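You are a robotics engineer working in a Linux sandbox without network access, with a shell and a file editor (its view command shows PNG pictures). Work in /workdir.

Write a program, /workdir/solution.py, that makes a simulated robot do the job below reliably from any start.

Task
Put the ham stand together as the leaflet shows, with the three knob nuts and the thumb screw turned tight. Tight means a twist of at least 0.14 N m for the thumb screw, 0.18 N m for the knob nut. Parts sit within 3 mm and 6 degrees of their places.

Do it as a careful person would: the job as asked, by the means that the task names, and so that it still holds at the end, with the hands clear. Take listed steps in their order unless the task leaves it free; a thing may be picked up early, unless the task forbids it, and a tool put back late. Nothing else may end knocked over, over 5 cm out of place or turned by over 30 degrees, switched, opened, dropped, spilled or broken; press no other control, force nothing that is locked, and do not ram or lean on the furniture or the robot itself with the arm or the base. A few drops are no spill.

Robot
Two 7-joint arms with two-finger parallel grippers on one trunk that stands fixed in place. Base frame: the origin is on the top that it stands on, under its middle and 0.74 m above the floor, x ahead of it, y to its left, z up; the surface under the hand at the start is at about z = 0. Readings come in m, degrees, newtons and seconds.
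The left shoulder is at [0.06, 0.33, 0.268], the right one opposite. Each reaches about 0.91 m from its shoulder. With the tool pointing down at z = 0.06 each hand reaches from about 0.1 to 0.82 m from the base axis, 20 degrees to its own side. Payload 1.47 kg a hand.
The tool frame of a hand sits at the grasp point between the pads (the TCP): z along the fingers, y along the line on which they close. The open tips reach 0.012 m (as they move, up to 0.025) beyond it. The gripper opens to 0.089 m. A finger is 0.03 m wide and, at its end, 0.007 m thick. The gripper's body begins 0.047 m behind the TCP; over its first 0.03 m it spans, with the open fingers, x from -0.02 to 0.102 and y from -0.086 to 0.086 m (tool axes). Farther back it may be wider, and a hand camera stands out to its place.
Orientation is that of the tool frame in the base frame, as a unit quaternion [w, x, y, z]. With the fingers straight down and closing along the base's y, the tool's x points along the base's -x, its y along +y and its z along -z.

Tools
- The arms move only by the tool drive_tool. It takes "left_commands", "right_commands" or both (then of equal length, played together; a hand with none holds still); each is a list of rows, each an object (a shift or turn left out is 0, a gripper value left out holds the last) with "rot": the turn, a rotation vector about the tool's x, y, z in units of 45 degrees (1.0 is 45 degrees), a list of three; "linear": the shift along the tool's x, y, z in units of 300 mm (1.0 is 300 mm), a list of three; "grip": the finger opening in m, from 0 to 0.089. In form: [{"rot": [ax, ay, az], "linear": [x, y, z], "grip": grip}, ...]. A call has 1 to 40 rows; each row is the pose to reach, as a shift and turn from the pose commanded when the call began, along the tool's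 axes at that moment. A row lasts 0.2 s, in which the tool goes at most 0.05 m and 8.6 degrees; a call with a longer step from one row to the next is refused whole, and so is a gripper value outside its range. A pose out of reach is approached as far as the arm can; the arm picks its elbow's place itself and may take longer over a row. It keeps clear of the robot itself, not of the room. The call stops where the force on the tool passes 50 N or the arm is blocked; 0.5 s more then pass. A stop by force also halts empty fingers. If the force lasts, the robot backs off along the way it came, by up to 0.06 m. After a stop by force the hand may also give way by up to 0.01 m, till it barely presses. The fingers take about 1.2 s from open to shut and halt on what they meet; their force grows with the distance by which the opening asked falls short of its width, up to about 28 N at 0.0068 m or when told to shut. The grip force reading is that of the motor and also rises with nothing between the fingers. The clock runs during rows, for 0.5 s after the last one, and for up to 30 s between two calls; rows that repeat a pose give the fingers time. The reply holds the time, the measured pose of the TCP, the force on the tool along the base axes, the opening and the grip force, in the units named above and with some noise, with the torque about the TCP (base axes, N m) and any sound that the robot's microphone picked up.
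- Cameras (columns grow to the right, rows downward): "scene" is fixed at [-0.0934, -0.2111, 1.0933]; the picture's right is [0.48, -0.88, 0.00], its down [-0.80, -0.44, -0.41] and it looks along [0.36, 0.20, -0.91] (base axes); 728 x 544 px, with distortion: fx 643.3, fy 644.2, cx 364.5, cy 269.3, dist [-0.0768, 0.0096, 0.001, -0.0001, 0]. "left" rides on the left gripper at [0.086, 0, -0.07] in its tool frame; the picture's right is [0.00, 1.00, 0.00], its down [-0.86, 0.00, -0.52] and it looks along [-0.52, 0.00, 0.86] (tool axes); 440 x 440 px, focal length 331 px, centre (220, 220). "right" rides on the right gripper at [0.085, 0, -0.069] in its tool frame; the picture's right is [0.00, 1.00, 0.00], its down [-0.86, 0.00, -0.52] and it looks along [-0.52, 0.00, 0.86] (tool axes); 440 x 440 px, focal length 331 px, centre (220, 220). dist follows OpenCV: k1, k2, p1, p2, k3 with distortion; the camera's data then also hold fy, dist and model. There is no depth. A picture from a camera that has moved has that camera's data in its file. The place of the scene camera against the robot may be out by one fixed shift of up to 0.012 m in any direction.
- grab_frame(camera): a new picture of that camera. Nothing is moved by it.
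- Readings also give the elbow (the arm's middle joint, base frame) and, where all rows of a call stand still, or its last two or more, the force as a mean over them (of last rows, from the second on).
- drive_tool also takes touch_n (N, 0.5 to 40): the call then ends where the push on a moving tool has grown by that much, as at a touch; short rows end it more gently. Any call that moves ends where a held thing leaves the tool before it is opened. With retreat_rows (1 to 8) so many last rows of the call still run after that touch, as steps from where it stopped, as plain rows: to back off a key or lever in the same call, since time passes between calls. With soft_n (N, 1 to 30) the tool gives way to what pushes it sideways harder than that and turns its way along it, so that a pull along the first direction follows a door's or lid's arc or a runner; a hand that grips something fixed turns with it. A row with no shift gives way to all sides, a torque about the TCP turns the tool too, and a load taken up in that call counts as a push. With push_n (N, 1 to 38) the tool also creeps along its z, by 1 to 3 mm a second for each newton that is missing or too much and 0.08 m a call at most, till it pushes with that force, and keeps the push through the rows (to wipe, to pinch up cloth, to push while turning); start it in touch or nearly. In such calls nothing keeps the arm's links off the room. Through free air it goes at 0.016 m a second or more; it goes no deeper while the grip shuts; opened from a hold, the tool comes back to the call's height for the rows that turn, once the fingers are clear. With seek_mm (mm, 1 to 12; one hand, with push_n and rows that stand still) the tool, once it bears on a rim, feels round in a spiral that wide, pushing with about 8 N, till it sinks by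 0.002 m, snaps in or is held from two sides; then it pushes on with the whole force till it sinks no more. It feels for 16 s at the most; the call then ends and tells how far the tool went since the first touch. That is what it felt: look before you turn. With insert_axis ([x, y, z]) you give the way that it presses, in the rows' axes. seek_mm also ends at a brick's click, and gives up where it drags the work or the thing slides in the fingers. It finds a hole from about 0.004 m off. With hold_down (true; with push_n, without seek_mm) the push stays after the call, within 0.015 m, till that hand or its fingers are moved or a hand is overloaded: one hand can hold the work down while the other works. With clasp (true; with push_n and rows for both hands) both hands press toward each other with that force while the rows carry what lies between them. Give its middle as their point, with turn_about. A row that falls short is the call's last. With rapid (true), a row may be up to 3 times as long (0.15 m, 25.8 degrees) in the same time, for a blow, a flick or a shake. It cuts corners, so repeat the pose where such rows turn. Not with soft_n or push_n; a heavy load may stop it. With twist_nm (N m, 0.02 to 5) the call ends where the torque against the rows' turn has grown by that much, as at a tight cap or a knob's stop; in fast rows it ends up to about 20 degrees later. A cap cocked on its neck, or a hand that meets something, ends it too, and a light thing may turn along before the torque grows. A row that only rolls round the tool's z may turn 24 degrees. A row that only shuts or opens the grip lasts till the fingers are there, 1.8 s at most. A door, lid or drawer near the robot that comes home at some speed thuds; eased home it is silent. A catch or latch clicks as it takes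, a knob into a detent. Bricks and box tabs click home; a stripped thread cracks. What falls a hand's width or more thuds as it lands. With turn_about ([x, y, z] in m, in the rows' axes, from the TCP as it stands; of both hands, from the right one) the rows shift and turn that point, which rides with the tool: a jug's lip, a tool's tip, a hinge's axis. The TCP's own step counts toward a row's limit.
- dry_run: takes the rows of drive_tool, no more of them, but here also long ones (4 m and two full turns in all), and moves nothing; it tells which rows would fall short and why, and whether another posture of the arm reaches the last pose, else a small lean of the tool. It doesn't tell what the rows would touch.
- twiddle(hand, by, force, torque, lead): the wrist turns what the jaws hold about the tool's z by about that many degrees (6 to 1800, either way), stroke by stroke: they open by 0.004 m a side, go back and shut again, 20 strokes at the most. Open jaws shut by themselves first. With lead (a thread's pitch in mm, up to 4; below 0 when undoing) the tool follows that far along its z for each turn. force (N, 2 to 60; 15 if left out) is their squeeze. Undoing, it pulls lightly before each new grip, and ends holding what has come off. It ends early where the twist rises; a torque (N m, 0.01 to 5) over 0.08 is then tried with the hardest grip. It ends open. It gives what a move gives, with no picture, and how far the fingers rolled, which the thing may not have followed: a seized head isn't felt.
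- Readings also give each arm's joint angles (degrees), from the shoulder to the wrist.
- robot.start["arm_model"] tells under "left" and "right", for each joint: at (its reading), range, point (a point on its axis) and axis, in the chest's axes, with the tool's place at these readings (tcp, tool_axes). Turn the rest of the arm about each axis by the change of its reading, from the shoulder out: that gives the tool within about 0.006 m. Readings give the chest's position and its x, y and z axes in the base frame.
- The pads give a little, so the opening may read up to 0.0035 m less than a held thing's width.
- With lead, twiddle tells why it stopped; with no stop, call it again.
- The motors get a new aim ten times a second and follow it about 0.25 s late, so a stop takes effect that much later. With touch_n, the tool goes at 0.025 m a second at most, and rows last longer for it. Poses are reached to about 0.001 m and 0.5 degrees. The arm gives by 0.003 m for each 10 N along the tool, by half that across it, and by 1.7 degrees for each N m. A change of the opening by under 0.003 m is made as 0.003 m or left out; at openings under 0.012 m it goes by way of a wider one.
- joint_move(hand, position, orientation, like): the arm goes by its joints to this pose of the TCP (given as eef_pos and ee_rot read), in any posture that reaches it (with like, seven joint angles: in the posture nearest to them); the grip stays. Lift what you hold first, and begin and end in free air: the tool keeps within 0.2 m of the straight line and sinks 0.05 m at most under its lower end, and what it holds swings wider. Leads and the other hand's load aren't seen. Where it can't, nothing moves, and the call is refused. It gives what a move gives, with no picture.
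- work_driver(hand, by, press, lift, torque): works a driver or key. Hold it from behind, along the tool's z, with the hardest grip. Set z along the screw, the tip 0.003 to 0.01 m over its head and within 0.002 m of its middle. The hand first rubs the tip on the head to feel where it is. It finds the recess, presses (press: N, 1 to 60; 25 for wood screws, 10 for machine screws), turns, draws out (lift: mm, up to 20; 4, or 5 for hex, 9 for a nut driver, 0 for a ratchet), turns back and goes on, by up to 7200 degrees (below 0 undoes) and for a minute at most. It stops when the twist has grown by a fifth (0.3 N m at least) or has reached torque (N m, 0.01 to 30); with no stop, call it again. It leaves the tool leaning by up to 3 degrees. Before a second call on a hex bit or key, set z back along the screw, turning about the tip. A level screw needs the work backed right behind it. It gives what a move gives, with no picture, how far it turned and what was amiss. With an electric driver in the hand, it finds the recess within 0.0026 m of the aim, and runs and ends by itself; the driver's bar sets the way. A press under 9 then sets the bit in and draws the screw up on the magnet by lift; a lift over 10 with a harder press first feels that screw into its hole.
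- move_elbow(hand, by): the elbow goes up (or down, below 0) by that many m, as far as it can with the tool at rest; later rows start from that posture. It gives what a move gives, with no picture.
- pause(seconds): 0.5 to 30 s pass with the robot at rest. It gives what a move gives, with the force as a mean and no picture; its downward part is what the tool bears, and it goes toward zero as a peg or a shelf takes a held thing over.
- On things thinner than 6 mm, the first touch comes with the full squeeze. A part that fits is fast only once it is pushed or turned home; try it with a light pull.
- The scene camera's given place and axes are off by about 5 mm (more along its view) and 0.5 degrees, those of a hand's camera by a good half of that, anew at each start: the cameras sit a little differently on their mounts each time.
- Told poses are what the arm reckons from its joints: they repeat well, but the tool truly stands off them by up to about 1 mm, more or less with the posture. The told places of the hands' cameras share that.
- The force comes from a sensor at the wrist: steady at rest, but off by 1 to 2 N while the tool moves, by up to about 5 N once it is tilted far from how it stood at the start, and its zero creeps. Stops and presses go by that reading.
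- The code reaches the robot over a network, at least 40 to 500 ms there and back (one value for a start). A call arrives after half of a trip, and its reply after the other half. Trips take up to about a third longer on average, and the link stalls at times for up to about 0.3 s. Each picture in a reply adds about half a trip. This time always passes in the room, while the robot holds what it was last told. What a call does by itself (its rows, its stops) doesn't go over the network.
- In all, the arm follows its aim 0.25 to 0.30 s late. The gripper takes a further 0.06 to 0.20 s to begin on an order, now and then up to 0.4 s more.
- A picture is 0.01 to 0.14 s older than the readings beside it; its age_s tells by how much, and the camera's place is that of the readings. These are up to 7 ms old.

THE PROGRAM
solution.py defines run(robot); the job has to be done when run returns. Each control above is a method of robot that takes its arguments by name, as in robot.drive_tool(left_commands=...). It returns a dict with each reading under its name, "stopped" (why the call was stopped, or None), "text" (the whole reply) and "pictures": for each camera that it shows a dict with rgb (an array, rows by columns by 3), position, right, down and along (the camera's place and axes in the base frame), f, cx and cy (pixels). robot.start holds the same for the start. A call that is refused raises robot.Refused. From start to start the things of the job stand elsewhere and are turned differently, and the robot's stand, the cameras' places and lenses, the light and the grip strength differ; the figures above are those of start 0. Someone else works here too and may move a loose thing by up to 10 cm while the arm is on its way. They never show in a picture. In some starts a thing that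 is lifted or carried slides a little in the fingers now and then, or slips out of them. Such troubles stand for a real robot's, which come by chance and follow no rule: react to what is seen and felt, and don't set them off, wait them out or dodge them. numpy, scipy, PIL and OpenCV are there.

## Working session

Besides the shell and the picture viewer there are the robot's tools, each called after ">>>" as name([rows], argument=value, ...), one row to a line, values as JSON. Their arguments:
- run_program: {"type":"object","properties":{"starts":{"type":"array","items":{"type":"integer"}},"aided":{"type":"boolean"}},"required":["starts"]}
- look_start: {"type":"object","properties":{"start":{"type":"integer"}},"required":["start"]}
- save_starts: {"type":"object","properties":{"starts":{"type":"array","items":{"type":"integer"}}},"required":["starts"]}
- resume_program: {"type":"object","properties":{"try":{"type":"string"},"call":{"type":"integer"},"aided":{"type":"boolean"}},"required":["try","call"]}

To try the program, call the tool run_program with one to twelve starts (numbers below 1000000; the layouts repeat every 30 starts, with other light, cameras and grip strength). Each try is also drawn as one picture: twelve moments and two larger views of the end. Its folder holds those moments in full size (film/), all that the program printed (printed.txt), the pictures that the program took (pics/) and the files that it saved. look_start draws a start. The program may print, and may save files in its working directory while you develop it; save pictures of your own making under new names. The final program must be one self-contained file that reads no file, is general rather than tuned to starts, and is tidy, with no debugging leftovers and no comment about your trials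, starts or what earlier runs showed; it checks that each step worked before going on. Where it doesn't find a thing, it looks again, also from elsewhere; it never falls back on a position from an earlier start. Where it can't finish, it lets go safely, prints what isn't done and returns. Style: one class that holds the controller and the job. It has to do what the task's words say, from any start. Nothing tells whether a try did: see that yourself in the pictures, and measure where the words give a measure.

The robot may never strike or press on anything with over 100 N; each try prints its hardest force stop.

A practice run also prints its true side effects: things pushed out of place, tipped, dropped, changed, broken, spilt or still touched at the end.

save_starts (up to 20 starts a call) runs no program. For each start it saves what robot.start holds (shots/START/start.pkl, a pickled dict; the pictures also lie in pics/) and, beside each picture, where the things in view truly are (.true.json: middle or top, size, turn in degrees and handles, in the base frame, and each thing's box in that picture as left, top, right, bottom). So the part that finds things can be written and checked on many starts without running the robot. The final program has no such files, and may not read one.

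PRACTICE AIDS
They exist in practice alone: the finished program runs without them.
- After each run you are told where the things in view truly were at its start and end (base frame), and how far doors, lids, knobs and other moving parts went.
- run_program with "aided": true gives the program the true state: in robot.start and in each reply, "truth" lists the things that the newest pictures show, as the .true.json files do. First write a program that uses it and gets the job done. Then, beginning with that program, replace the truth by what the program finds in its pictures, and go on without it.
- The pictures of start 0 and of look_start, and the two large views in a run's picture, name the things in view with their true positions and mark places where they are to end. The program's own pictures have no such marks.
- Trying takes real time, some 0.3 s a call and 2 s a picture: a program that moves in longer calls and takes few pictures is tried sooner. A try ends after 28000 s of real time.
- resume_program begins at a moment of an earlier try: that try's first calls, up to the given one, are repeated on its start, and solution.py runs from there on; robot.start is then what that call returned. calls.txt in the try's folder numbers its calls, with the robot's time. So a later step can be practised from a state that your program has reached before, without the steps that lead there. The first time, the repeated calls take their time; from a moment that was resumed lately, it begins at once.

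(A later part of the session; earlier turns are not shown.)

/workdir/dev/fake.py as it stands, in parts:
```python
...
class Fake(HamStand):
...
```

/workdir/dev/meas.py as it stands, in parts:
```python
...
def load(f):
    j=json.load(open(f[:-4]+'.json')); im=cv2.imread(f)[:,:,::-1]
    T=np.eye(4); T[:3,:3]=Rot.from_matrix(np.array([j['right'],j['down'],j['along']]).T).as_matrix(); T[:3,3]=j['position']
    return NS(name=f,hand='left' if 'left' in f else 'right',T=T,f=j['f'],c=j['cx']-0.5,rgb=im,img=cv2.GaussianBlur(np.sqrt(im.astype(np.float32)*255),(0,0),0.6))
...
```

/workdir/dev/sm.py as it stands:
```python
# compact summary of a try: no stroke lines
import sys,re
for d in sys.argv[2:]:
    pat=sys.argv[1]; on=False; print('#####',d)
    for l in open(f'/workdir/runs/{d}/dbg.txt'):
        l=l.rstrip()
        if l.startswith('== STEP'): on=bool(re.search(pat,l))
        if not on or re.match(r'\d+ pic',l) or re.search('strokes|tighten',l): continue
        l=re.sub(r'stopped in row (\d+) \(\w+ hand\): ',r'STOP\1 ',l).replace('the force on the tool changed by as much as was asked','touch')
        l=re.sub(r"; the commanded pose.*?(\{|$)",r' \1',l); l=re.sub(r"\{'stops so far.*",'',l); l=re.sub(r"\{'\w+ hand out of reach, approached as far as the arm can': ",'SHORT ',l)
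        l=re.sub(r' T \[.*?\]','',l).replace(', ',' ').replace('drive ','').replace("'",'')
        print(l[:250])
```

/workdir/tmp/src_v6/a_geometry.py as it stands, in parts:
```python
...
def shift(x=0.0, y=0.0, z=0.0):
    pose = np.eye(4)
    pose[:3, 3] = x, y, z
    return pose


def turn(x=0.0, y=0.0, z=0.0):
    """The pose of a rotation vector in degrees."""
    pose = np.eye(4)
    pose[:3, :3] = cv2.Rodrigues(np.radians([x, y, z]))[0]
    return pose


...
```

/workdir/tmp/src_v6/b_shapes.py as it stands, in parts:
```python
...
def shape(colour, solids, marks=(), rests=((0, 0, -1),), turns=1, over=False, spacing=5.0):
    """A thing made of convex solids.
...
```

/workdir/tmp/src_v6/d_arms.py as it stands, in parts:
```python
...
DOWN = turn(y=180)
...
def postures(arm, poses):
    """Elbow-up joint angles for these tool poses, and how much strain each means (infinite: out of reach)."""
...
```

View /workdir/tmp/a.png

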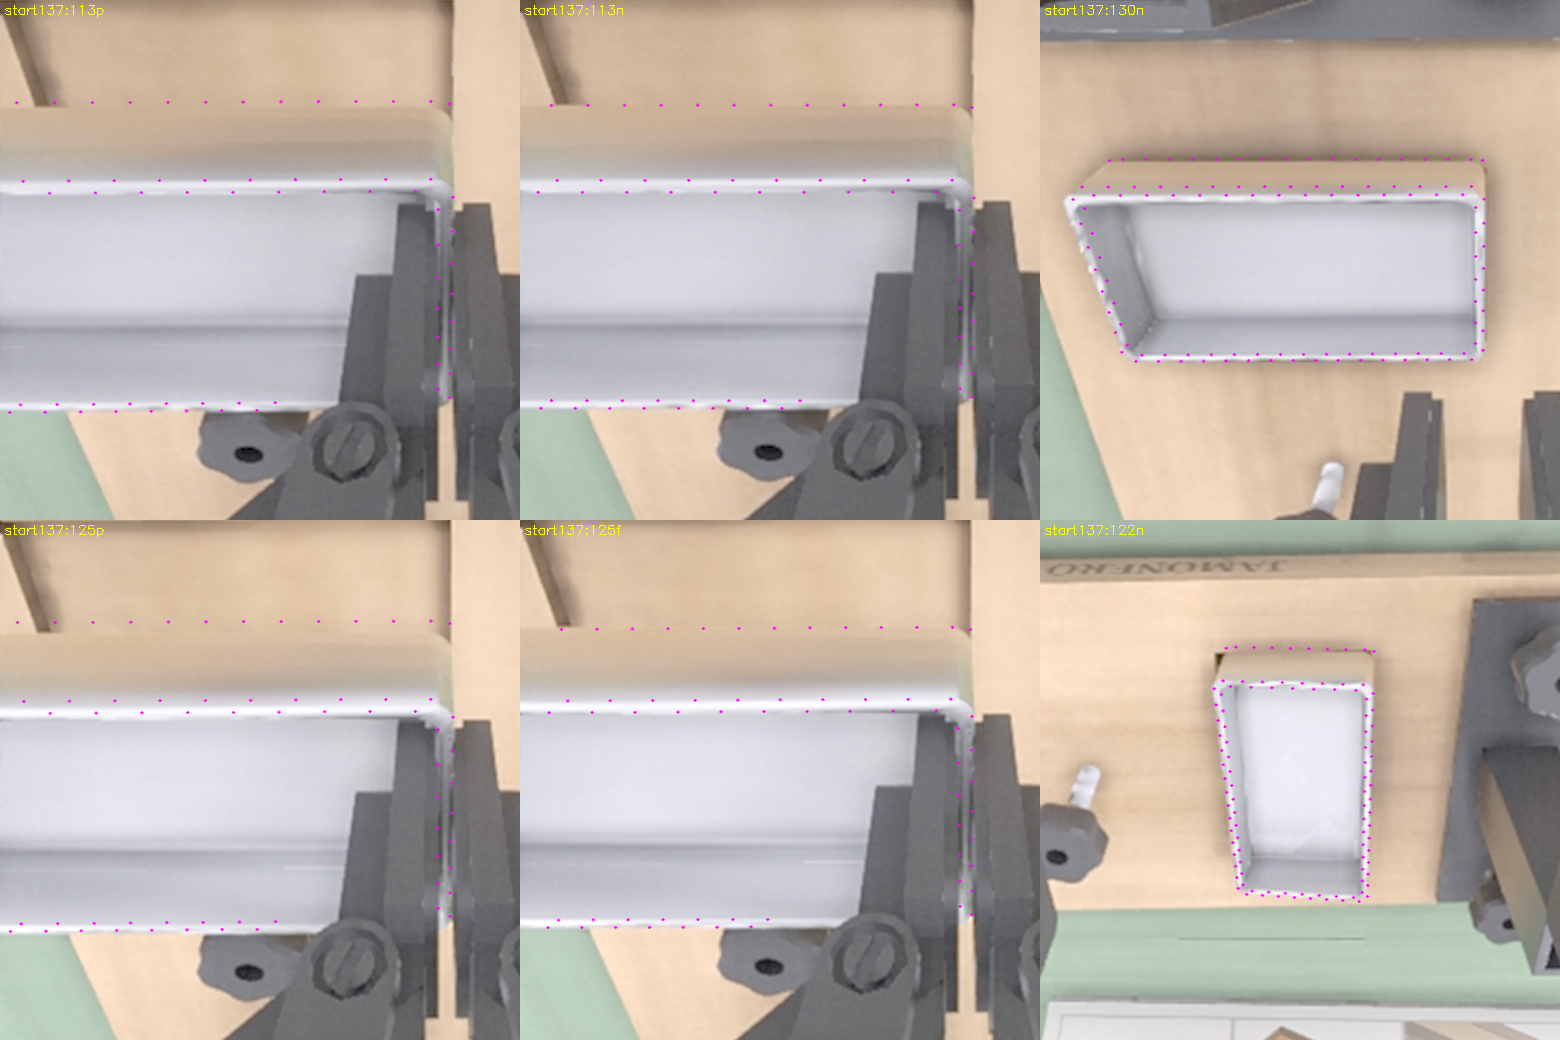

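```bash
cd /workdir && python3 - <<'P'
import cv2,glob,numpy as np
f=sorted(glob.glob('runs/022_start178/film/*'))
ims=[cv2.imread(f[k]) for k in (0,4,11)]
top=np.hstack([cv2.resize(i[:300,280:640],None,fx=1.4,fy=1.4,interpolation=cv2.INTER_CUBIC) for i in ims])
a=[cv2.imread(f'runs/022_start178/pics/000_{c}.png') for c in('scene','right','left')]
bot=np.hstack([cv2.resize(a[0],(588,440)),a[1],a[2]]); bot=np.pad(bot,((0,0),(0,top.shape[1]-bot.shape[1]),(0,0)))
cv2.imwrite('tmp/a.png',np.vstack([top,bot]))
P
cat runs/022_start178/pics/000_scene.json | head -c 600; python3 -c "
import pickle;s=pickle.load(open('/workdir/shots/28/start.pkl','rb'));print({k:v for k,v in s.items() if 'eef' in k or 'joint' in k})"
```

```text
{"position": [0.9054, 0.7224, 1.2557], "right": [-0.8305, 0.557, 0.0], "down": [0.4643, 0.6923, -0.5524], "along": [-0.3077, -0.4588, -0.8336], "f": 630.4, "cx": 364.5, "cy": 269.3, "fy": 631.2, "dist": [-0.0768, 0.0096, 0.001, -0.0001, 0], "model": "radial", "age_s": 0.096}{'left_eef_pos': [0.4277, 0.3717, 0.2589], 'left_joint angles': [58.3, -37.2, -52.4, 130.4, -29.5, 76.4, -160.0], 'right_eef_pos': [0.3906, -0.029, 0.3196], 'right_joint angles': [38.7, -6.4, 3.3, 108.9, 0.4, 77.5, -138.1]}
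```

View /workdir/tmp/a.png

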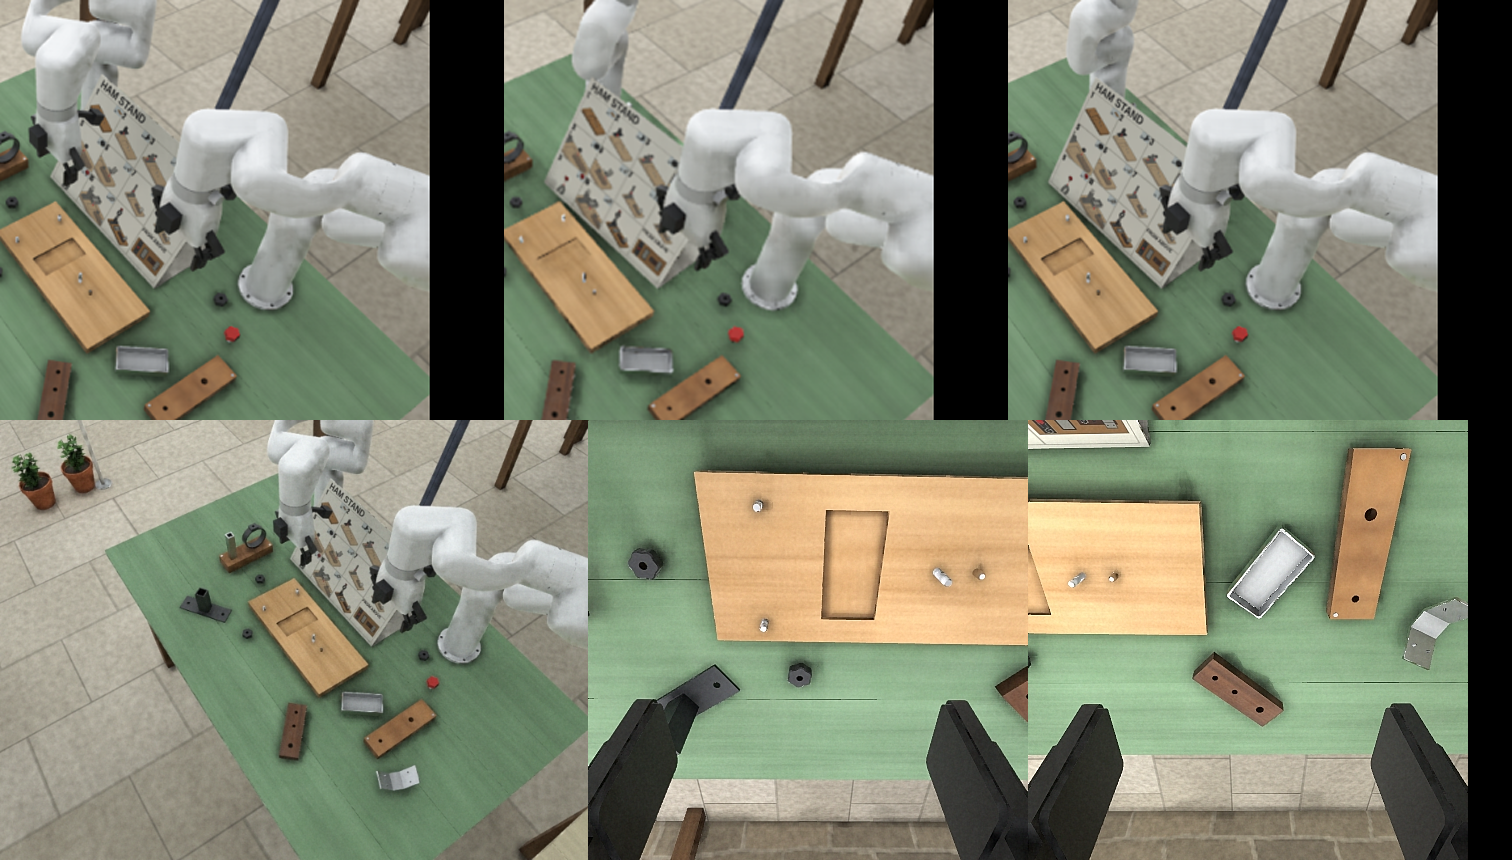

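```bash
cd /workdir && cat dev/dr.py dev/dr2.py dev/dr5.py dev/fv.py; for d in runs/022_start*; do echo "## $d"; grep -E "^-- (find|DROP)|found|NOT FOUND" $d/dbg.txt | paste -sd' ' | sed 's/-- DROP/\nDROP/g; s/-- find/ |/g; s/found //g; s/, / /g; s/\.0\b//g; s/  */ /g' | cut -c1-250; done 2>/dev/null | head -150
```

```text
# all find records
exec(open('/workdir/dev/fv.py').read().split("if __name__")[0])
NAME={v:k for k,v in KIND.items()}
def finds(pat='020_*'):
    out=[]
    for d in sorted(glob.glob('/workdir/runs/'+pat)):
        t=os.path.basename(d)
        if not os.path.exists(d+'/fits.pkl'): continue
        _,V,F=logged(t)
        for i,f in enumerate(F):
            if f.get('find') and 'last' in f:
                ns=[n for n in V if f['first']<n<=f['last']][:3]
                if not ns: continue
                T=[x for n in ns for x in V[n]['truth'] if KIND.get(x['name'])==f['kind']]
                oth=[moved(p,SHAPES[k].middle) for k,p in f['others'] if k==f['kind']]
                T=[x for x in T if all(math.dist(x['centre'],o)>.014 for o in oth)]
                out.append(Record(run=t,i=i,ns=ns,T=T[-1] if T else None,ok='pose' in f,**{k:f[k] for k in('kind','prior','others','outline')},pose=f.get('pose')))
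    return out
def load_find(c):
    c.V=[load_view(c.run,n) for n in c.ns]
    tb=[g['table'] for g in logged(c.run)[1].values()]
    for v in c.V: v.colours=colour_shares(v)
    c.things=[thing_at(k,p) for k,p in c.others]
    return c
if __name__=='__main__':
    for j,c in enumerate(finds()):
        T=c.T; print(j,c.run[9:],c.i,c.kind,len(c.ns),'OK ' if c.ok else 'BAD',T and ([round(a*1000) for a in T['centre']],T['yaw'],T['tilt']), '%.1f'%(1000*math.dist(moved(c.pose,SHAPES[c.kind].middle),T['centre'])) if c.ok and T else '')
    print(T)
exec(open("/workdir/dev/dr.py").read().split("\nif __name__")[0])
C=finds(); ims=[]
for j in map(int,sys.argv[1:]):
    c=load_find(C[j])
    for v in c.V[:2]:
        at=np.array(c.T['centre']) if c.T else moved(c.prior,SHAPES[c.kind].middle)*(1,1,0)
        im=cv2.resize(overlay(v,[],1,(at,220 if c.T else 440)),(260,260),interpolation=cv2.INTER_CUBIC); cv2.putText(im,f'{j} {c.kind}',(4,14),0,.45,(0,255,255)); ims.append(im)
tile(ims,6)
exec(open("/workdir/dev/dr3.py").read().split("\nif __name__")[0])
C=finds(sys.argv[2] if len(sys.argv)>2 else '020_*')
for j in eval(sys.argv[1]):
    if j>=len(C): break
    c=C[j]
    if c.kind=='board': continue
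    load_find(c); t0=time.time()
    r=searched(c.kind,c.V,c.things,c.outline,[]); F=searched.fits; out=[]
    W=[wrong(c,f.pose) if c.T else (999,0) for f in F]
    good=[f for f,w in zip(F,W) if w[0]<3.5 and w[1]<5]; bad=[(f,w) for f,w in zip(F,W) if not(w[0]<3.5 and w[1]<5)]
    d=lambda f:'s%.2f sh%.2f L%.0f'%(f.support,f.share,f.length); key=lambda f:f.support+.5*f.share
    b=max(bad,key=lambda p:key(p[0]),default=None)
    print(j,c.kind,c.T and c.T['tilt'],len(c.V),'%.0fs'%(time.time()-t0),'OK ' if any(r is g for g in good) else 'none' if r is None else 'BAD',d(max(good,key=key)) if good else '-','|',b and d(b[0])+' d%.0f t%.0f'%b[1],flush=True)
# view logged fits: fv.py out-cols crop k  try:fit[:which] ...
exec(open('/workdir/dev/data.py').read()); src('a_geometry','b_shapes','c_vision','d_arms','e_job')
@functools.lru_cache(None)
def logged(t):
    d=glob.glob(f'/workdir/runs/*{t}')[-1] if not t[0]=='0' else f'/workdir/runs/{t}'
    return (d,)+pickle.load(open(d+'/fits.pkl','rb'))
@functools.lru_cache(None)
def picfile(d):
    N=[int(l.split()[0]) for l in open(d+'/dbg.txt') if l.split()[1:2]==['pic']]; P=sorted([p for p in glob.glob(d+'/pics/*.png') if '/000_' not in p],key=lambda p:int(os.path.basename(p).split('_')[0]))
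    return dict(zip(N,P[-len(N):]))
def load_view(t,n):
    d,V,F=logged(t); g=V[n]; rgb=cv2.imread(picfile(d)[n])[:,:,::-1].copy()
    return Record(n=n,rgb=rgb,light=cv2.GaussianBlur((rgb.astype(np.float32)/255)**2.2,(0,0),.6),colours=None,camera=Record(error=g['error'],table=g['table']),told=g['told'],tool=g['tool'],focal=g['focal'],centre=g['centre'],width=g['width'],
        riders=[Record(shape=finger_shape(round(g['width'],4)),pose=g['tool'])]+[thing_at(k,p) for k,p in g['held']])
def load_fit(t,i):
    f=Record(**logged(t)[2][i]); f.V=[load_view(t,n) for n in f.views]; f.things=[thing_at(k,p) for k,p in f.others]; f.thing=thing_at(f.kind,f.prior)
    if f.pivot is not None: f.V[0].riders[1]=f.thing
    return f
def show(f,pose,crop,k,extra=(),at=None):
    v=f.V[-1]; t=thing_at(f.kind,f.prior if pose is None else pose); keep=v.riders
    if f.pivot is not None: v.riders=v.riders[:1]
    im=overlay(v,[] if pose is None else [t,*extra],k,(moved(t.pose,t.shape.middle) if at is None else at,crop)); v.riders=keep; return im
if __name__=='__main__':
    cols,crop,k=map(int,sys.argv[1:4]); ims=[]
    for a in sys.argv[4:]:
        t,i,w=a.split(':'); f=load_fit(t,int(i))
        for c in w:
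            im=show(f,{'p':f.prior,'n':f.near,'f':f.far,'r':None}[c],crop,k).copy(); cv2.putText(im,f'{t[4:]}:{i}{c}',(4,14),0,.45,(0,255,255)); ims.append(im)
    tile(ims,cols)
## runs/022_start150

DROP column hover | 6 column [294 185 25] True [302 283 32] err [-0.9 0.5 -0.1] yaw-0 tilt 116/116 
DROP nut way 10/12 | 24 nut [235 185 39] True [29 177 9] err [-1.1 0.3 -0.5] yaw0 tilt 180/180 
DROP block way 12/14 | 51 block [295 -40 26] True [303 -58 53] err [-0.5 0.5 -0.2] yaw-0 tilt 13/13 | 69 nut [511 321 15] True [521 296 15] err [-0 -0.6 -1.1] yaw-2 tilt 89/90 
DROP nut way 16/29 | 72 nut [385 98 207] True [384 379 15] err [1.4 -0.1 -0.7] yaw-1 tilt 90/90 | 75 nut [375 378 15] True [384 378 15] err [0.7 -1.1 -0.7] yaw4 tilt 90/90 | 78 nut [376 382 14] True [384 379 16] err [1 -0.4 0.5] yaw-0 tilt 88/90 | 81
DROP cradle hover 
DROP arm way 2/14 | 102 arm [278 394 160] True [284 544 11] err [0.6 0.9 0] yaw29 tilt 90/90 | 103 arm [243 496 11] True [238 590 11] err [0.1 0.4 0] yaw40 tilt 90/90
## runs/022_start151

DROP column way 11/12 | 6 column [239 -135 26] True [226 -102 75] err [-0.2 0.2 0.2] yaw0 tilt 25/26 | 7 column [227 -120 37] True [223 -37 32] err [0.4 0.2 0.2] yaw-0 tilt 116/116 | 10 column [225 -74 101] True [224 -38 32] err [0.1 0.4 0.2] yaw0 ti
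DROP nut way 3/10 | 24 nut [293 -169 167] True [497 -152 13] err [0.2 0 1.2] yaw1 tilt 40/39 
DROP block way 16/31 | 47 block [183 -429 377] True [213 -539 10] err [-0.3 0.6 0] yaw0 tilt 0/180 | 56 nut [501 -157 6] True [472 -129 10] err [0.1 0.2 -0.5] yaw1 tilt 180/180 
DROP nut way 18/23 | 62 nut [297 -341 94] True [320 -351 36] err [-0.3 -1.1 -2.5] yaw-7 tilt 0/38 | 65 nut [320 -351 26] True [320 -350 38] err [0.3 -0.4 0] yaw1 tilt 37/38 
DROP cradle way 2/15 | 78 cradle [188 -682 86] True [133 -747 20] err [0.2 0.1 -0.3] yaw0 tilt 54/54 
DROP cradle way 11/13 | 87 cradle [245 -398 28] True [272 -512 30] | 88 cradle [272 -512 61] True [249 -571 30] err [-0.4 0.5 -0.5] yaw-1 tilt 180/180 | 92 cradle [249 -571 61] True [247 -576 22] err [-0.5 0.4 0] yaw-84 tilt 90/90 
DROP arm way 1/7 | 106 arm [227 7 144] True [211 -43 27] err [0.1 0.3 -0.8] yaw-0 tilt 73/73
## runs/022_start152
 | 2 column [508 341 -0] True [427 342 42] err [0.5 -0.8 -0.5] yaw0 tilt 0/0 
DROP column way 5/6 | 9 column [283 191 26] True [295 290 32] err [-0.2 -0.8 0.1] yaw-1 tilt 116/116 
DROP nut way 4/11 | 23 nut [422 229 164] True [514 161 10] err [-1.2 -1.7 -0.5] yaw0 tilt 0/0 
DROP block hover | 54 block [290 -32 36] True [289 -33 46] err [-0.3 -1.3 0.2] yaw-0 tilt 8/8 | 69 nut [95 -70 0] True [121 -133 10] err [-0.8 -1.4 -0.5] yaw-1 tilt 0/0 
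DROP nut way 4/7 | 72 nut [274 7 101] True [250 -23 36] err [-1 -0.8 -0.5] yaw4 tilt 0/0 
DROP cradle way 16/19 | 91 cradle [291 -61 28] True [359 -118 41] err [-1.1 0.2 -1.3] yaw-1 tilt 74/74 
DROP cradle hover 
DROP arm way 10/14 | 99 arm [298 247 159] True [274 340 27] err [0.5 -0.7 -0.9] yaw0 tilt 73/73 
DROP hoop way 4/7 | 116 hoop [309 229 188] True [332 359 11] err [-2.8 23.1 0] yaw-1 tilt 90/90 | 117 hoop [323 415 11] True [375 325 11] err [0.4 -1 -0] yaw-34 tilt 90/90 | 125 hoop [367 269 12] True [375 332 11] err [-0.3 -1.3 0] yaw-81 tilt 90/90
## runs/022_start154

DROP column hover 
DROP nut way 7/11 | 10 nut [235 234 39] True [237 57 29] err [-1.4 -1 -6.8] yaw0 tilt 1/180 | 31 block [313 -167 0] True [248 -168 10] err [-1.3 -0.8 0] yaw0 tilt 0/0 
DROP block way 11/17 | 34 block [305 -42 103] True [310 -49 41] err [-1.2 -0.4 0] yaw0 tilt 7/7 
DROP nut way 1/2 | 49 nut [295 57 54] !! NOT FOUND 
DROP cradle way 5/8 | 61 cradle [296 -38 28] True [356 -74 48] err [-1.1 -0.1 0] yaw53 tilt 90/90 
DROP cradle way 1/15 | 64 cradle [340 -39 161] | 65 cradle [340 -39 161] | 66 cradle [340 -39 161] | 67 cradle [340 -39 161] True [400 3 27] err [-1 -0.7 -0.2] yaw4 tilt 101/101 
DROP arm way 1/14 | 84 arm [268 457 158] True [226 587 11] err [0.9 -0.7 0] yaw1 tilt 90/90 | 85 arm [209 527 11] True [290 615 11] err [-0 -1 0] yaw30 tilt 90/90 
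DROP hoop way 6/7 | 105 hoop [296 231 130] True [140 79 11] err [-0.8 -0.5 0] yaw-87 tilt 90/90 
DROP screw way 16/18 | 129 screw [294 231 238] True [172 292 19] err [0.1 -0.6 -0] yaw-1 tilt 180/180 | 130 screw [172 292 38] True [171 294 19] err [-1.4 -0.8 0] yaw-1 tilt 180/180
## runs/022_start155

DROP column way 12/17 | 5 column [136 564 190] True [57 586 42] err [-0.5 -0.6 -0.5] yaw-0 tilt 0/0 | 6 column [57 586 0] True [60 625 42] err [0.5 -0.1 -0.5] yaw-0 tilt 0/0 | 17 nut [439 55 0] True [458 114 10] err [-0.5 0.2 -0.5] yaw-1 tilt 0/0 
DROP nut hover | 24 nut [213 312 40] True [256 480 17] err [-0.2 -0.1 0.6] yaw-2 tilt 88/90 
DROP block hover | 51 block [284 91 26] True [261 84 42] err [0.5 0.5 -1.2] yaw-0 tilt 16/16 | 58 block [490 530 -0] True [516 478 10] err [0.2 0.2 0] yaw1 tilt 0/0 | 61 block [516 445 168] True [515 475 10] err [0.1 0.4 0] yaw0 tilt 0/0 
DROP nut way 17/24 | 72 nut [270 189 157] !! NOT FOUND | 75 cradle [311 -23 109] True [347 -18 22] err [0.6 0.5 0] yaw71 tilt 90/90 | 76 cradle [356 -47 22] True [321 -78 22] err [0.4 0.5 0] yaw77 tilt 90/90 
DROP cradle way 14/16 | 85 cradle [278 53 27] True [280 69 66] err [0.1 -0 -0.3] yaw1 tilt 56/55 
DROP arm hover | 105 arm [273 324 30] True [448 377 11] err [0.3 -0.1 0] yaw-26 tilt 90/90 | 109 arm [430 680 -0] True [411 607 11] err [0.6 0.4 -0] yaw3 tilt 90/90 
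DROP hoop hover | 129 hoop [271 323 128] !! NOT FOUND
## runs/022_start157

DROP column way 16/20 | 6 column [283 297 25] True [281 218 46] err [-1 -0.3 3.2] yaw0 tilt 97/101 
DROP nut way 10/18 | 23 nut [246 231 283] True [261 259 36] err [4.1 -5 -3.5] yaw-4 tilt 0/167 | 25 nut [261 259 26] True [257 265 32] err [0.2 0.9 -7.1] yaw-3 tilt 10/167 | 42 nut [224 297 24] !! NOT FOUND 
DROP block way 3/5 | 59 block [283 71 25] True [342 76 36] err [-0.4 -1 0] yaw-0 tilt 0/0 
DROP nut hover 
DROP cradle way 2/10 | 76 cradle [408 -167 66] True [404 -166 20] err [-0.8 0 -0.1] yaw-0 tilt 54/54 
DROP cradle way 6/8 | 85 cradle [283 27 27] True [379 10 40] err [-0.9 -0.1 -0.2] yaw-0 tilt 71/71 
DROP arm way 12/13 | 105 arm [282 297 30] True [280 223 35] err [-2.6 -1.8 -1.1] yaw-4 tilt 86/94 | 111 arm [407 80 9] True [461 112 11] err [-1.2 -0.2 0] yaw17 tilt 90/90 | 112 arm [407 81 11] True [462 46 11] err [-0.6 -0.5 0] yaw-32 tilt 90/90 
DROP hoop way 4/7 | 126 hoop [306 320 192] True [319 323 81] err [-0.1 -0.4 -0.9] yaw0 tilt 19/19
## runs/022_start158

DROP column way 3/4 | 6 column [295 185 26] True [304 279 32] err [0.3 -0.3 -0.1] yaw-0 tilt 116/116 | 18 nut [475 65 0] True [474 133 10] err [0.1 0.4 -0.5] yaw0 tilt 0/0 
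DROP nut way 7/11 | 25 nut [235 185 39] !! NOT FOUND 
DROP block way 11/12 | 42 block [295 -40 26] True [284 -56 43] err [0.7 -0.4 -0] yaw-0 tilt 17/17 
DROP nut way 4/13 | 59 nut [303 222 149] True [263 323 9] err [-0.3 -0.4 -0.5] yaw1 tilt 180/180 
DROP cradle way 4/15 | 75 cradle [402 -267 68] !! NOT FOUND 
DROP arm way 3/14 | 78 arm [287 377 160] True [195 409 11] err [0.7 -0.5 0] yaw11 tilt 90/90 
DROP hoop way 5/7 | 98 hoop [297 184 130] True [329 222 83] err [-0.2 -0.3 -0.4] yaw0 tilt 0/0 | 99 hoop [329 222 26] True [329 282 23] err [0 -0.7 0.4] yaw-0 tilt 103/103 
DROP screw way 6/28 | 111 screw [322 -346 93] True [375 -421 12] err [0.6 0.1 0.2] yaw6 tilt 62/61 | 114 screw [372 -437 3] True [374 -421 12] err [0.2 0.2 -0.3] yaw16 tilt 61/61
## runs/022_start160
 | 2 column [505 308 50] True [509 308 42] err [-1.1 -0.1 -0.5] yaw0 tilt 0/0 
DROP column hover | 7 nut [470 148 0] True [470 79 10] err [-0.5 0.3 -0.5] yaw1 tilt 0/0 
DROP nut way 8/12 | 14 nut [229 187 39] True [263 114 26] err [-0.1 1.6 -7] yaw-2 tilt 12/167 
DROP block way 2/6 | 37 block [242 -91 91] True [210 -116 36] err [-0.1 0.6 -0] yaw0 tilt 0/0 
DROP nut way 5/8 | 52 nut [288 10 54] True [256 138 36] err [-0.7 0.5 -0.5] yaw1 tilt 0/0 
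DROP cradle way 4/7 | 65 cradle [311 -118 88] True [295 -208 22] err [-0.1 0.1 -0] yaw-37 tilt 90/90 | 68 cradle [320 -190 22] True [210 -209 21] err [-1 0.5 0.5] yaw-0 tilt 54/54 
DROP cradle way 13/18 | 71 cradle [211 -111 72] True [190 -107 39] err [-0.5 0.2 -1.1] yaw0 tilt 73/73 
DROP arm way 6/8 | 91 arm [288 185 31] True [285 329 11] err [0.1 0.2 0] yaw15 tilt 90/90 | 95 arm [459 266 11] True [551 292 11] err [-0.5 0.3 -0] yaw42 tilt 90/90 | 98 arm [389 255 164] True [571 323 11] err [-1.2 -0.5 0] yaw-12 tilt 90/90 
DROP hoop way 6/7 | 116 hoop [291 184 128] True [393 95 38] err [-0.9 0.6 0.1] yaw0 tilt 87/87 | 117 hoop [371 42 36] True [445 68 11] err [0.1 0.3 0] yaw40 tilt 90/90
## runs/022_start161
 | 0 column [435 265 0] True [434 266 42] err [-0.1 -0.8 -0.5] yaw0 tilt 0/0 
DROP column hover 
DROP nut way 10/12 | 11 nut [165 215 39] True [76 246 10] err [-0.7 -0.8 -0.5] yaw0 tilt 0/0 
DROP block way 8/11 | 38 block [205 -14 26] True [230 -63 36] err [-0.1 -0.4 0] yaw0 tilt 0/0 
DROP nut way 13/24 | 49 nut [140 126 145] True [24 132 9] err [0.2 0 -0.5] yaw0 tilt 180/180 | 52 nut [431 82 69] True [433 59 16] err [-0.1 -0.3 -0.2] yaw9 tilt 90/90 
DROP cradle hover | 71 cradle [201 -59 29] True [244 -27 64] err [-0.2 -0.5 -0.1] yaw-1 tilt 104/104 
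DROP cradle hover 
DROP arm way 10/14 | 82 arm [271 319 138] True [274 354 62] err [-0.3 0 -0.5] yaw0 tilt 0/0 
DROP hoop hover 
DROP screw way 4/23 | 101 screw [449 -323 121] True [524 -546 16] err [-0.4 -0.3 -0.8] yaw0 tilt 90/90 
DROP dish way 12/14 | 121 dish [214 123 2] True [241 92 38] err [0.3 -0 -0] yaw-0 tilt 0/0 | 122 dish [241 92 26] True [207 104 38] err [-0.3 0.4 0] yaw0 tilt 0/0 
DROP dish hover | 129 dish [216 120 19] True [219 97 38] err [0.2 0 0] yaw0 tilt 0/0
## runs/022_start162

DROP column way 1/4 | 2 column [298 321 83] True [308 377 42] err [0.1 -0.3 -0.5] yaw-0 tilt 0/0 
DROP nut way 11/17 | 13 nut [281 228 180] True [283 180 20] err [-0.3 -2 -10.3] yaw14 tilt 7/180 
DROP block way 10/11 | 40 block [283 60 26] True [288 54 54] err [-0.2 -0.4 -0] yaw0 tilt 14/14 | 43 nut [283 182 14] True [283 182 23] err [-0.1 -0.2 -6.7] yaw0 tilt 0/180 | 49 block [490 560 51] True [489 559 10] 
DROP nut way 2/5 | 60 nut [312 91 106] True [338 73 29] err [0.5 0.5 -6.6] yaw-1 tilt 3/180 | 61 nut [339 74 20] True [431 192 11] | 63 nut [433 201 11] True [385 59 10] | 66 nut [385 58 19] True [385 59 10] | 69 nut [385 58 19] True [430 198 11] | 7
DROP cradle way 7/8 | 86 cradle [282 16 28] True [317 -4 55] 
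DROP cradle way 1/4 | 95 cradle [279 16 28] True [341 -1 45] 
DROP arm way 3/14 | 109 arm [286 465 159] True [204 400 11] 
DROP dish hover | 116 dish [278 183 13] True [285 175 38] 
DROP dish way 1/27 | 123 dish [282 195 20]
## runs/022_start174

DROP column way 2/5 | 2 column [292 219 89] True [304 349 20] err [1.3 -0.1 0.2] yaw-0 tilt 97/97 | 3 column [297 307 25] True [365 325 20] err [0.8 -0.4 0.2] yaw0 tilt 97/97 
DROP nut way 10/11 | 21 nut [236 185 40] True [264 116 28] err [0.6 1.9 -4.8] yaw2 tilt 14/165 
DROP block hover 
DROP nut way 1/3 | 52 nut [296 10 55] True [279 88 16] err [6.2 -0.8 -14.4] yaw4 tilt 21/180 | 53 nut [283 89 7] True [254 108 22] err [0.4 7.1 -8.4] yaw-22 tilt 16/180 | 55 nut [256 106 12] True [254 101 22] err [-0.2 -0.4 -7.5] yaw-9 tilt 7/180 | 7
DROP cradle way 9/12 | 105 cradle [349 -283 61] True [344 -416 22] err [0.4 -0.8 0] yaw84 tilt 90/90 | 106 cradle [356 -388 22] True [373 -479 22] err [1.2 -1.1 0] yaw-66 tilt 90/90 
DROP cradle hover | 117 arm [255 425 84] True [277 417 83] err [0.4 -0.1 -0.3] yaw3 tilt 25/25 | 118 arm [253 425 26] True [319 479 11] err [0.1 0 -0] yaw-3 tilt 90/90 | 121 arm [256 472 59] True [319 502 11] err [0 -1.1 0] yaw41 tilt 90/90 
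DROP arm way 5/21 | 124 arm [236 434 178] True [284 533 11] err [0.7 -0.8 0] yaw31 tilt 90/90
## runs/022_start178
```

```bash
cd /workdir && cat > dev/q2.py <<'P'
exec(open('/workdir/dev/fake.py').read().split("if __name__")[0])
f=Fake(0); a=f.arms['right']; print(a.limits.tolist(),a.span,np.round(a.points,3).tolist())
for r in (.22,.26,.3,.35,.4):
    print(r,[(z,np.round(postures(a,(shift(.06,-.33)@turn(z=-90)@shift(r,0,z)@turn(z=180)@DOWN)[None])[0][0,[1,3,5]]).astype(int).tolist(),round(float(postures(a,(shift(.06,-.33)@turn(z=-90)@shift(r,0,z)@turn(z=180)@DOWN)[None])[1][0]),1)) for z in(.35,.45,.5,.55,.6)])
seen={}
for d in sorted(glob.glob('/workdir/runs/02*')):
    if os.path.exists(d+'/fits.pkl'):
        for x in pickle.load(open(d+'/fits.pkl','rb'))[1]:
            if x.get('find'): seen[int(d.split('start')[1])%30]=np.round(np.r_[x['outline'].min(0),x['outline'].max(0)],2).tolist(); break
for k in sorted(seen): print(k,seen[k])
for n in range(30):
    s=pickle.load(open(f'/workdir/shots/{n}/start.pkl','rb')); print(n,s['left_eef_pos'],s['right_eef_pos'],np.round(s['pictures']['scene']['position'],2))
P
OMP_NUM_THREADS=1 python3 dev/q2.py
```

```text
[[-175.0, 175.0], [-116.0, 118.0], [-175.0, 175.0], [-3.0, 181.0], [-175.0, 175.0], [-95.0, 178.0], [-175.0, 175.0]] 0.6488606027551276 [[0.06, -0.33, 0.268], [0.06, -0.33, 0.268], [0.05, -0.457, 0.532], [0.094, -0.431, 0.546], [0.374, -0.219, 0.537], [0.374, -0.219, 0.537], [0.431, -0.169, 0.44]]
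0.22 [(0.35, [-50, 136, 94], 0.0), (0.45, [-43, 115, 108], 0.0), (0.5, [-37, 102, 115], 0.0), (0.55, [-30, 88, 123], 0.0), (0.6, [-22, 70, 132], 0.1)]
0.26 [(0.35, [-42, 133, 90], 0.0), (0.45, [-36, 111, 104], 0.0), (0.5, [-31, 99, 112], 0.0), (0.55, [-24, 84, 120], 0.0), (0.6, [-15, 64, 131], 0.2)]
0.3 [(0.35, [-34, 128, 87], 0.0), (0.45, [-29, 107, 102], 0.0), (0.5, [-24, 94, 110], 0.0), (0.55, [-18, 79, 119], 0.0), (0.6, [-8, 57, 130], 0.3)]
0.35 [(0.35, [-25, 121, 84], 0.0), (0.45, [-20, 100, 100], 0.0), (0.5, [-15, 87, 108], 0.0), (0.55, [-8, 70, 118], 0.1), (0.6, [5, 42, 133], 0.9)]
0.4 [(0.35, [-15, 113, 82], 0.0), (0.45, [-11, 91, 99], 0.0), (0.5, [-6, 77, 108], 0.0), (0.55, [3, 57, 120], 0.3), (0.6, [27, 8, 144], inf)]
0 [-0.08, -0.63, 0.78, 0.72]
1 [-0.12, -0.97, 0.73, 0.39]
2 [-0.08, -0.63, 0.78, 0.73]
4 [-0.08, -0.58, 0.78, 0.77]
5 [-0.13, -0.49, 0.73, 0.87]
6 [-0.08, -0.44, 0.77, 0.92]
7 [-0.08, -0.53, 0.78, 0.82]
8 [-0.08, -0.63, 0.77, 0.73]
9 [-0.08, -0.53, 0.78, 0.82]
10 [-0.08, -0.63, 0.77, 0.72]
11 [-0.08, -0.63, 0.78, 0.73]
12 [-0.08, -0.54, 0.78, 0.83]
14 [-0.08, -0.73, 0.78, 0.63]
17 [-0.08, -0.72, 0.78, 0.62]
18 [-0.13, -0.49, 0.73, 0.88]
19 [-0.08, -0.73, 0.78, 0.63]
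21 [-0.08, -0.63, 0.78, 0.72]
24 [-0.08, -0.63, 0.78, 0.72]
25 [-0.08, -0.44, 0.78, 0.94]
27 [-0.13, -0.49, 0.73, 0.88]
0 [0.3678, 0.1331, 0.316] [0.4309, -0.169, 0.2902] [-0.09 -0.21  1.09]
1 [0.5023, -0.0263, 0.2594] [0.0682, -0.7303, 0.3358] [-0.3  -1.22  1.58]
2 [0.3587, 0.1559, 0.3149] [0.4509, -0.1032, 0.279] [ 0.09 -0.78  0.65]
3 [0.4546, 0.0865, 0.2614] [0.4064, -0.2218, 0.257] [0.01 1.   0.37]
4 [0.3556, 0.1641, 0.3262] [0.3741, -0.1156, 0.3431] [-0.05  0.94  0.35]
5 [0.0687, 0.7305, 0.3477] [0.3881, 0.0474, 0.2869] [-0.02  0.51  1.1 ]
6 [0.3525, 0.5289, 0.355] [0.4629, 0.0014, 0.3209] [-0.03 -0.26  0.92]
7 [0.2199, 0.6974, 0.3343] [0.5077, 0.0154, 0.2627] [-0.46  1.15  0.9 ]
8 [0.441, 0.1386, 0.2577] [0.4258, -0.1807, 0.2933] [0.19 0.76 0.76]
9 [0.4396, 0.4663, 0.2782] [0.4627, -0.013, 0.2697] [ 0.04 -0.02  1.07]
10 [0.4473, 0.1195, 0.2594] [0.395, -0.2408, 0.2893] [-0.04 -0.04  1.1 ]
11 [0.4266, 0.1794, 0.2996] [0.3657, -0.1392, 0.3429] [-0.05 -0.05  1.12]
12 [0.427, 0.3456, 0.2559] [0.3845, -0.0744, 0.3492] [0.04 1.03 0.35]
13 [0.1521, 0.7196, 0.2587] [0.4543, -0.088, 0.2567] [-0.04  0.15  1.16]
14 [0.4633, 0.0061, 0.3319] [0.3807, -0.3743, 0.3093] [ 0.09 -0.96  0.35]
15 [0.3743, 0.2714, 0.3199] [0.4618, -0.0372, 0.257] [0.12 1.   0.52]
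16 [0.46, -0.0486, 0.2247] [0.0693, -0.7305, 0.2803] [-0.26  0.28  0.76]
17 [0.4595, -0.0522, 0.2249] [0.3836, -0.5138, 0.2905] [-0.01 -0.27  1.11]
18 [0.068, 0.731, 0.2858] [0.3855, 0.0682, 0.3421] [-0.08 -0.2   0.95]
19 [0.3887, -0.0445, 0.2892] [0.3718, -0.5181, 0.3088] [-0.02 -0.02  1.09]
20 [0.3715, 0.5008, 0.3385] [0.5072, 0.0297, 0.2717] [ 0.02 -0.01  1.08]
21 [0.3697, 0.1289, 0.3303] [0.3703, -0.1298, 0.3402] [0.19 0.85 0.75]
22 [0.3559, 0.1639, 0.328] [0.4343, -0.16, 0.2586] [-0.12 -0.18  1.37]
23 [0.3878, 0.0542, 0.3419] [0.4606, -0.4825, 0.2898] [-0.2   0.26  0.93]
24 [0.3544, 0.1665, 0.3409] [0.3646, -0.1434, 0.346] [ 0.05 -0.04  1.11]
25 [0.0844, 0.7301, 0.3364] [0.4571, 0.0734, 0.2609] [0.08 0.96 0.82]
26 [0.1799, 0.7118, 0.2594] [0.3857, -0.067, 0.3368] [0.1  0.49 1.11]
27 [0.3388, 0.4803, 0.345] [0.5049, -0.0151, 0.2831] [ 0.06 -0.04  1.11]
28 [0.4277, 0.3717, 0.2589] [0.3906, -0.029, 0.3196] [ 0.83 -0.6   0.68]
29 [0.3862, 0.2543, 0.2865] [0.3903, -0.0352, 0.3113] [ 0.01 -0.02  1.13]
```

```bash
cd /workdir && python3 dev/sm.py "thumb" 022_start158 | tail -95 | cut -c1-200
```

```text
523 1204s travel<set_in r 14  [433.8 9.7 246.6] y96.2 F [-0.1 -0.2 -0.7] w 0.0332 27.9 j [1 30 117]
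524 1205s joint travel<set_in r 0  [434.6 10.2 248.8] y96.1 F [0.0 -0.3 -0.7] w 0.0332 27.6 j [2 30 116]
525 1209s travel<set_in r 13  [286.1 180.6 342.2] y-164.8 F [0.1 -0.2 -0.4] w 0.0332 28.3 j [4 43 102]
526 1210s joint travel<set_in r 0  [287.0 181.2 342.2] y-164.7 F [0.1 0.1 -1.0] w 0.0332 27.5 j [3 7 102]
   fit 117 screw held 0.59/0.56 L488 [0.2 0.4 -0.1] 0.4d err [0.1 0.1 -0.0] yaw1 tilt 0/1
   fit 118 hoop  0.89/0.91 L754 [-0.4 -0.2 -0.2] 0.2d err [-1.0 -0.5 -0.3] yaw0 tilt 0/0
528 1212s move<set_in r 3  [286.1 180.0 299.4] y-164.8 F [0.4 0.0 -0.3] w 0.0332 27.8 j [4 7 108]
   fit 119 screw held 0.60/0.67 L488 [-4.6 -1.3 0.9] 1.1d err [-4.4 -1.4 0.1] yaw1 tilt 1/1
   fit 120 board  0.93/0.93 L455 [-0.0 0.2 0.0] 0.3d err [0.6 -0.9 -0.0] yaw0 tilt 0/0
   fit 121 hoop  0.85/0.85 L1594 [0.8 -0.4 -0.1] 0.4d err [-0.9 -0.7 -0.4] yaw0 tilt 0/0
530 1214s move<set_in r 2  [290.6 182.1 293.8] y-164.3 F [0.3 0.3 -0.6] w 0.0332 27.9 j [4 7 108]
   above [-0.8 -0.5 19.0]
531 1216s feel<set_in r 8 {touch_n: 4} [290.4 182.3 291.8] y-164.1 F [0.3 -0.2 0.0] w 0.0332 28.4 j [4 7 108] STOP6 touch 
   above [-0.8 -0.4 17.0]
532 1234s set_in r 3 {push_n: 10 seek_mm: 3} [290.4 184.9 291.5] y-164.3 F [0.04 -0.28 7.17] w 0.0332 27.8 j [5 9 108]  {the right tool went since the first touch: [-0.0003 0.0024 0.0]}
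   above [-3.6 0.1 16.8]
533 1235s move<set_in r 2  [290.2 184.0 304.0] y-164.1 F [0.2 -0.6 -0.7] w 0.0332 27.9 j [4 9 106]
!! TROUBLE the thumb screw did not go in
== STEP thumb screw after call 533
534 1239s travel<set_in r 17  [310.1 167.6 313.8] y87.8 F [0.0 -0.3 -0.8] w 0.0332 27.6 j [15 4 84]
535 1244s travel<set_in r 17  [302.8 181.6 340.7] y-14.2 F [0.0 -0.3 -1.0] w 0.0332 28.0 j [28 -7 65]
   fit 122 screw held 0.63/0.62 L477 [0.3 0.1 0.1] 0.1d err [4.9 -0.7 0.6] yaw2 tilt 0/1
   fit 123 hoop  0.91/0.92 L729 [0.2 0.5 0.0] 0.5d err [0.3 -0.2 -0.4] yaw0 tilt 0/0
537 1246s move<set_in r 3  [301.0 182.3 298.7] y-14.2 F [0.1 -0.9 -1.2] w 0.0332 28.2 j [26 -6 75]
   fit 124 screw held 0.63/0.64 L492 [0.1 0.0 0.0] 0.1d err [4.4 -0.8 0.6] yaw1 tilt 0/1
   fit 125 board  0.97/0.97 L368 [0.1 0.6 -0.0] 0.2d err [0.6 -0.3 -0.1] yaw0 tilt 0/0
   fit 126 hoop  0.89/0.89 L1621 [-0.4 -0.5 0.0] 0.4d err [0.5 -0.1 -0.4] yaw0 tilt 0/0
539 1248s move<set_in r 2  [302.2 181.2 293.8] y-14.2 F [-0.2 -0.6 -1.0] w 0.0332 27.7 j [26 -6 76]
   above [0.5 0.6 19.1]
540 1249s feel<set_in r 8 {touch_n: 4} [302.0 182.2 291.9] y-13.7 F [0.0 -0.7 0.0] w 0.0332 28.1 j [26 -6 75] STOP6 touch 
   above [-0.4 0.9 17.1]
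541 1267s set_in r 3 {push_n: 10 seek_mm: 3} [301.6 184.0 291.6] y-14.2 F [-0.43 -0.56 6.93] w 0.0332 27.9 j [25 -5 76]  {the right tool went since the first touch: [-0.0003 0.0018 0.0]}
   above [-2.5 0.3 16.9]
542 1268s move<set_in r 2  [301.1 183.7 305.4] y-13.8 F [0.2 -0.1 -1.1] w 0.0332 28.1 j [26 -4 73]
!! TROUBLE the thumb screw did not go in
== STEP thumb screw after call 542
543 1270s travel<set_in r 7  [298.5 178.4 340.8] y-58.8 F [-0.2 -0.1 -1.2] w 0.0332 27.8 j [4 -7 101]
   fit 127 screw held 0.63/0.64 L491 [-0.2 0.0 0.0] 0.1d err [1.6 -4.2 0.7] yaw2 tilt 0/1
   fit 128 hoop  0.85/0.86 L946 [-0.1 -0.2 -0.1] 0.3d err [0.5 -0.3 -0.5] yaw0 tilt 0/0
545 1272s move<set_in r 3  [299.1 178.6 298.1] y-59.1 F [0.0 -0.2 -1.0] w 0.0332 28.1 j [5 -6 106]
   fit 129 screw held 0.57/0.62 L477 [0.0 0.2 0.0] 0.3d err [1.5 -4.2 -0.1] yaw1 tilt 1/0
   fit 130 hoop  0.87/0.87 L2101 [-0.1 0.2 -0.2] 0.1d err [0.4 -0.2 -0.7] yaw0 tilt 0/0
547 1274s move<set_in r 2  [298.7 179.1 293.9] y-59.3 F [0.0 -0.3 -1.2] w 0.0332 28.0 j [5 -6 107]
   above [-0.7 0.0 19.5]
548 1276s feel<set_in r 9 {touch_n: 4} [299.1 179.2 291.7] y-59.2 F [0.1 -0.2 -0.1] w 0.0332 28.2 j [6 -6 107] STOP7 touch 
   above [-0.6 0.3 17.3]
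549 1294s set_in r 3 {push_n: 10 seek_mm: 3} [297.5 179.4 291.7] y-59.4 F [-0.44 -0.2 6.82] w 0.0332 28.0 j [5 -4 108]  {the right tool went since the first touch: [-0.0019 -0.0005 0.0]}
   above [-1.2 -0.9 17.3]
550 1295s move<set_in r 2  [295.6 179.4 303.3] y-59.1 F [-0.3 -0.1 -1.1] w 0.0332 27.9 j [5 -4 106]
!! TROUBLE the thumb screw did not go in
== STEP thumb screw after call 550
551 1299s travel<put_down r 13  [141.4 -23.5 318.8] y21.1 F [-0.3 -0.3 -1.0] w 0.0332 28.1 j [-20 -3 121]
Traceback (most recent call last):
  File "solution.py" line 1822 in run
    try: job.work()
         ~~~~~~~~^^
  File "solution.py" line 1724 in work
    left = list(itertools.dropwhile(self.mount STEPS))
  File "solution.py" line 1856 in mount
    try: return super().mount(step)
                ~~~~~~~~~~~~~^^^^^^
  File "solution.py" line 1800 in mount
    ok=super().mount(step)
  File "solution.py" line 1714 in mount
    if self.advance(step):
       ~~~~~~~~~~~~^^^^^^
  File "solution.py" line 1795 in advance
    try: return super().advance(step)
                ~~~~~~~~~~~~~~~^^^^^^
  File "solution.py" line 1700 in advance
    self.fetch(step)
    ~~~~~~~~~~^^^^^^
  File "solution.py" line 1637 in fetch
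    self.put_down(plan.pose)
    ~~~~~~~~~~~~~^^^^^^^^^^^
  File "solution.py" line 1455 in put_down
    self.travel(shift(z=LIFT) @ pose @ self.held.grip.pose)
    ~~~~~~~~~~~^^^^^^^^^^^^^^^^^^^^^^^^^^^^^^^^^^^^^^^^^^^^
  File "solution.py" line 1082 in travel
    self.go(leg goal opening)
    ~~~~~~~^^^^^^^^^^^^^^^^^^^^
  File "solution.py" line 1039 in go
    stopped = self.drive([*poses poses[-1]] [opening])
  File "solution.py" line 1030 in drive
    self.call("drive_tool" **{self.hand + "_commands": rows} **options)
    ~~~~~~~~~^^^^^^^^^^^^^^^^^^^^^^^^^^^^^^^^^^^^^^^^^^^^^^^^^^^^^^^^^^^^
  File "solution.py" line 1012 in call
    self.state = getattr(self.robot control)(**arguments)
                 ~~~~~~~~~~~~~~~~~~~~~~~~~~~~^^^^^^^^^^^^^
  File "solution.py" line 1755 in g
    if o[time_s]>CAP: raise TimeoutError(time cap)
                        ^^^^^^^^^^^^^^^^^^^^^^^^^^^^^^
TimeoutError: time cap

END 1299.0 wall 4723
```

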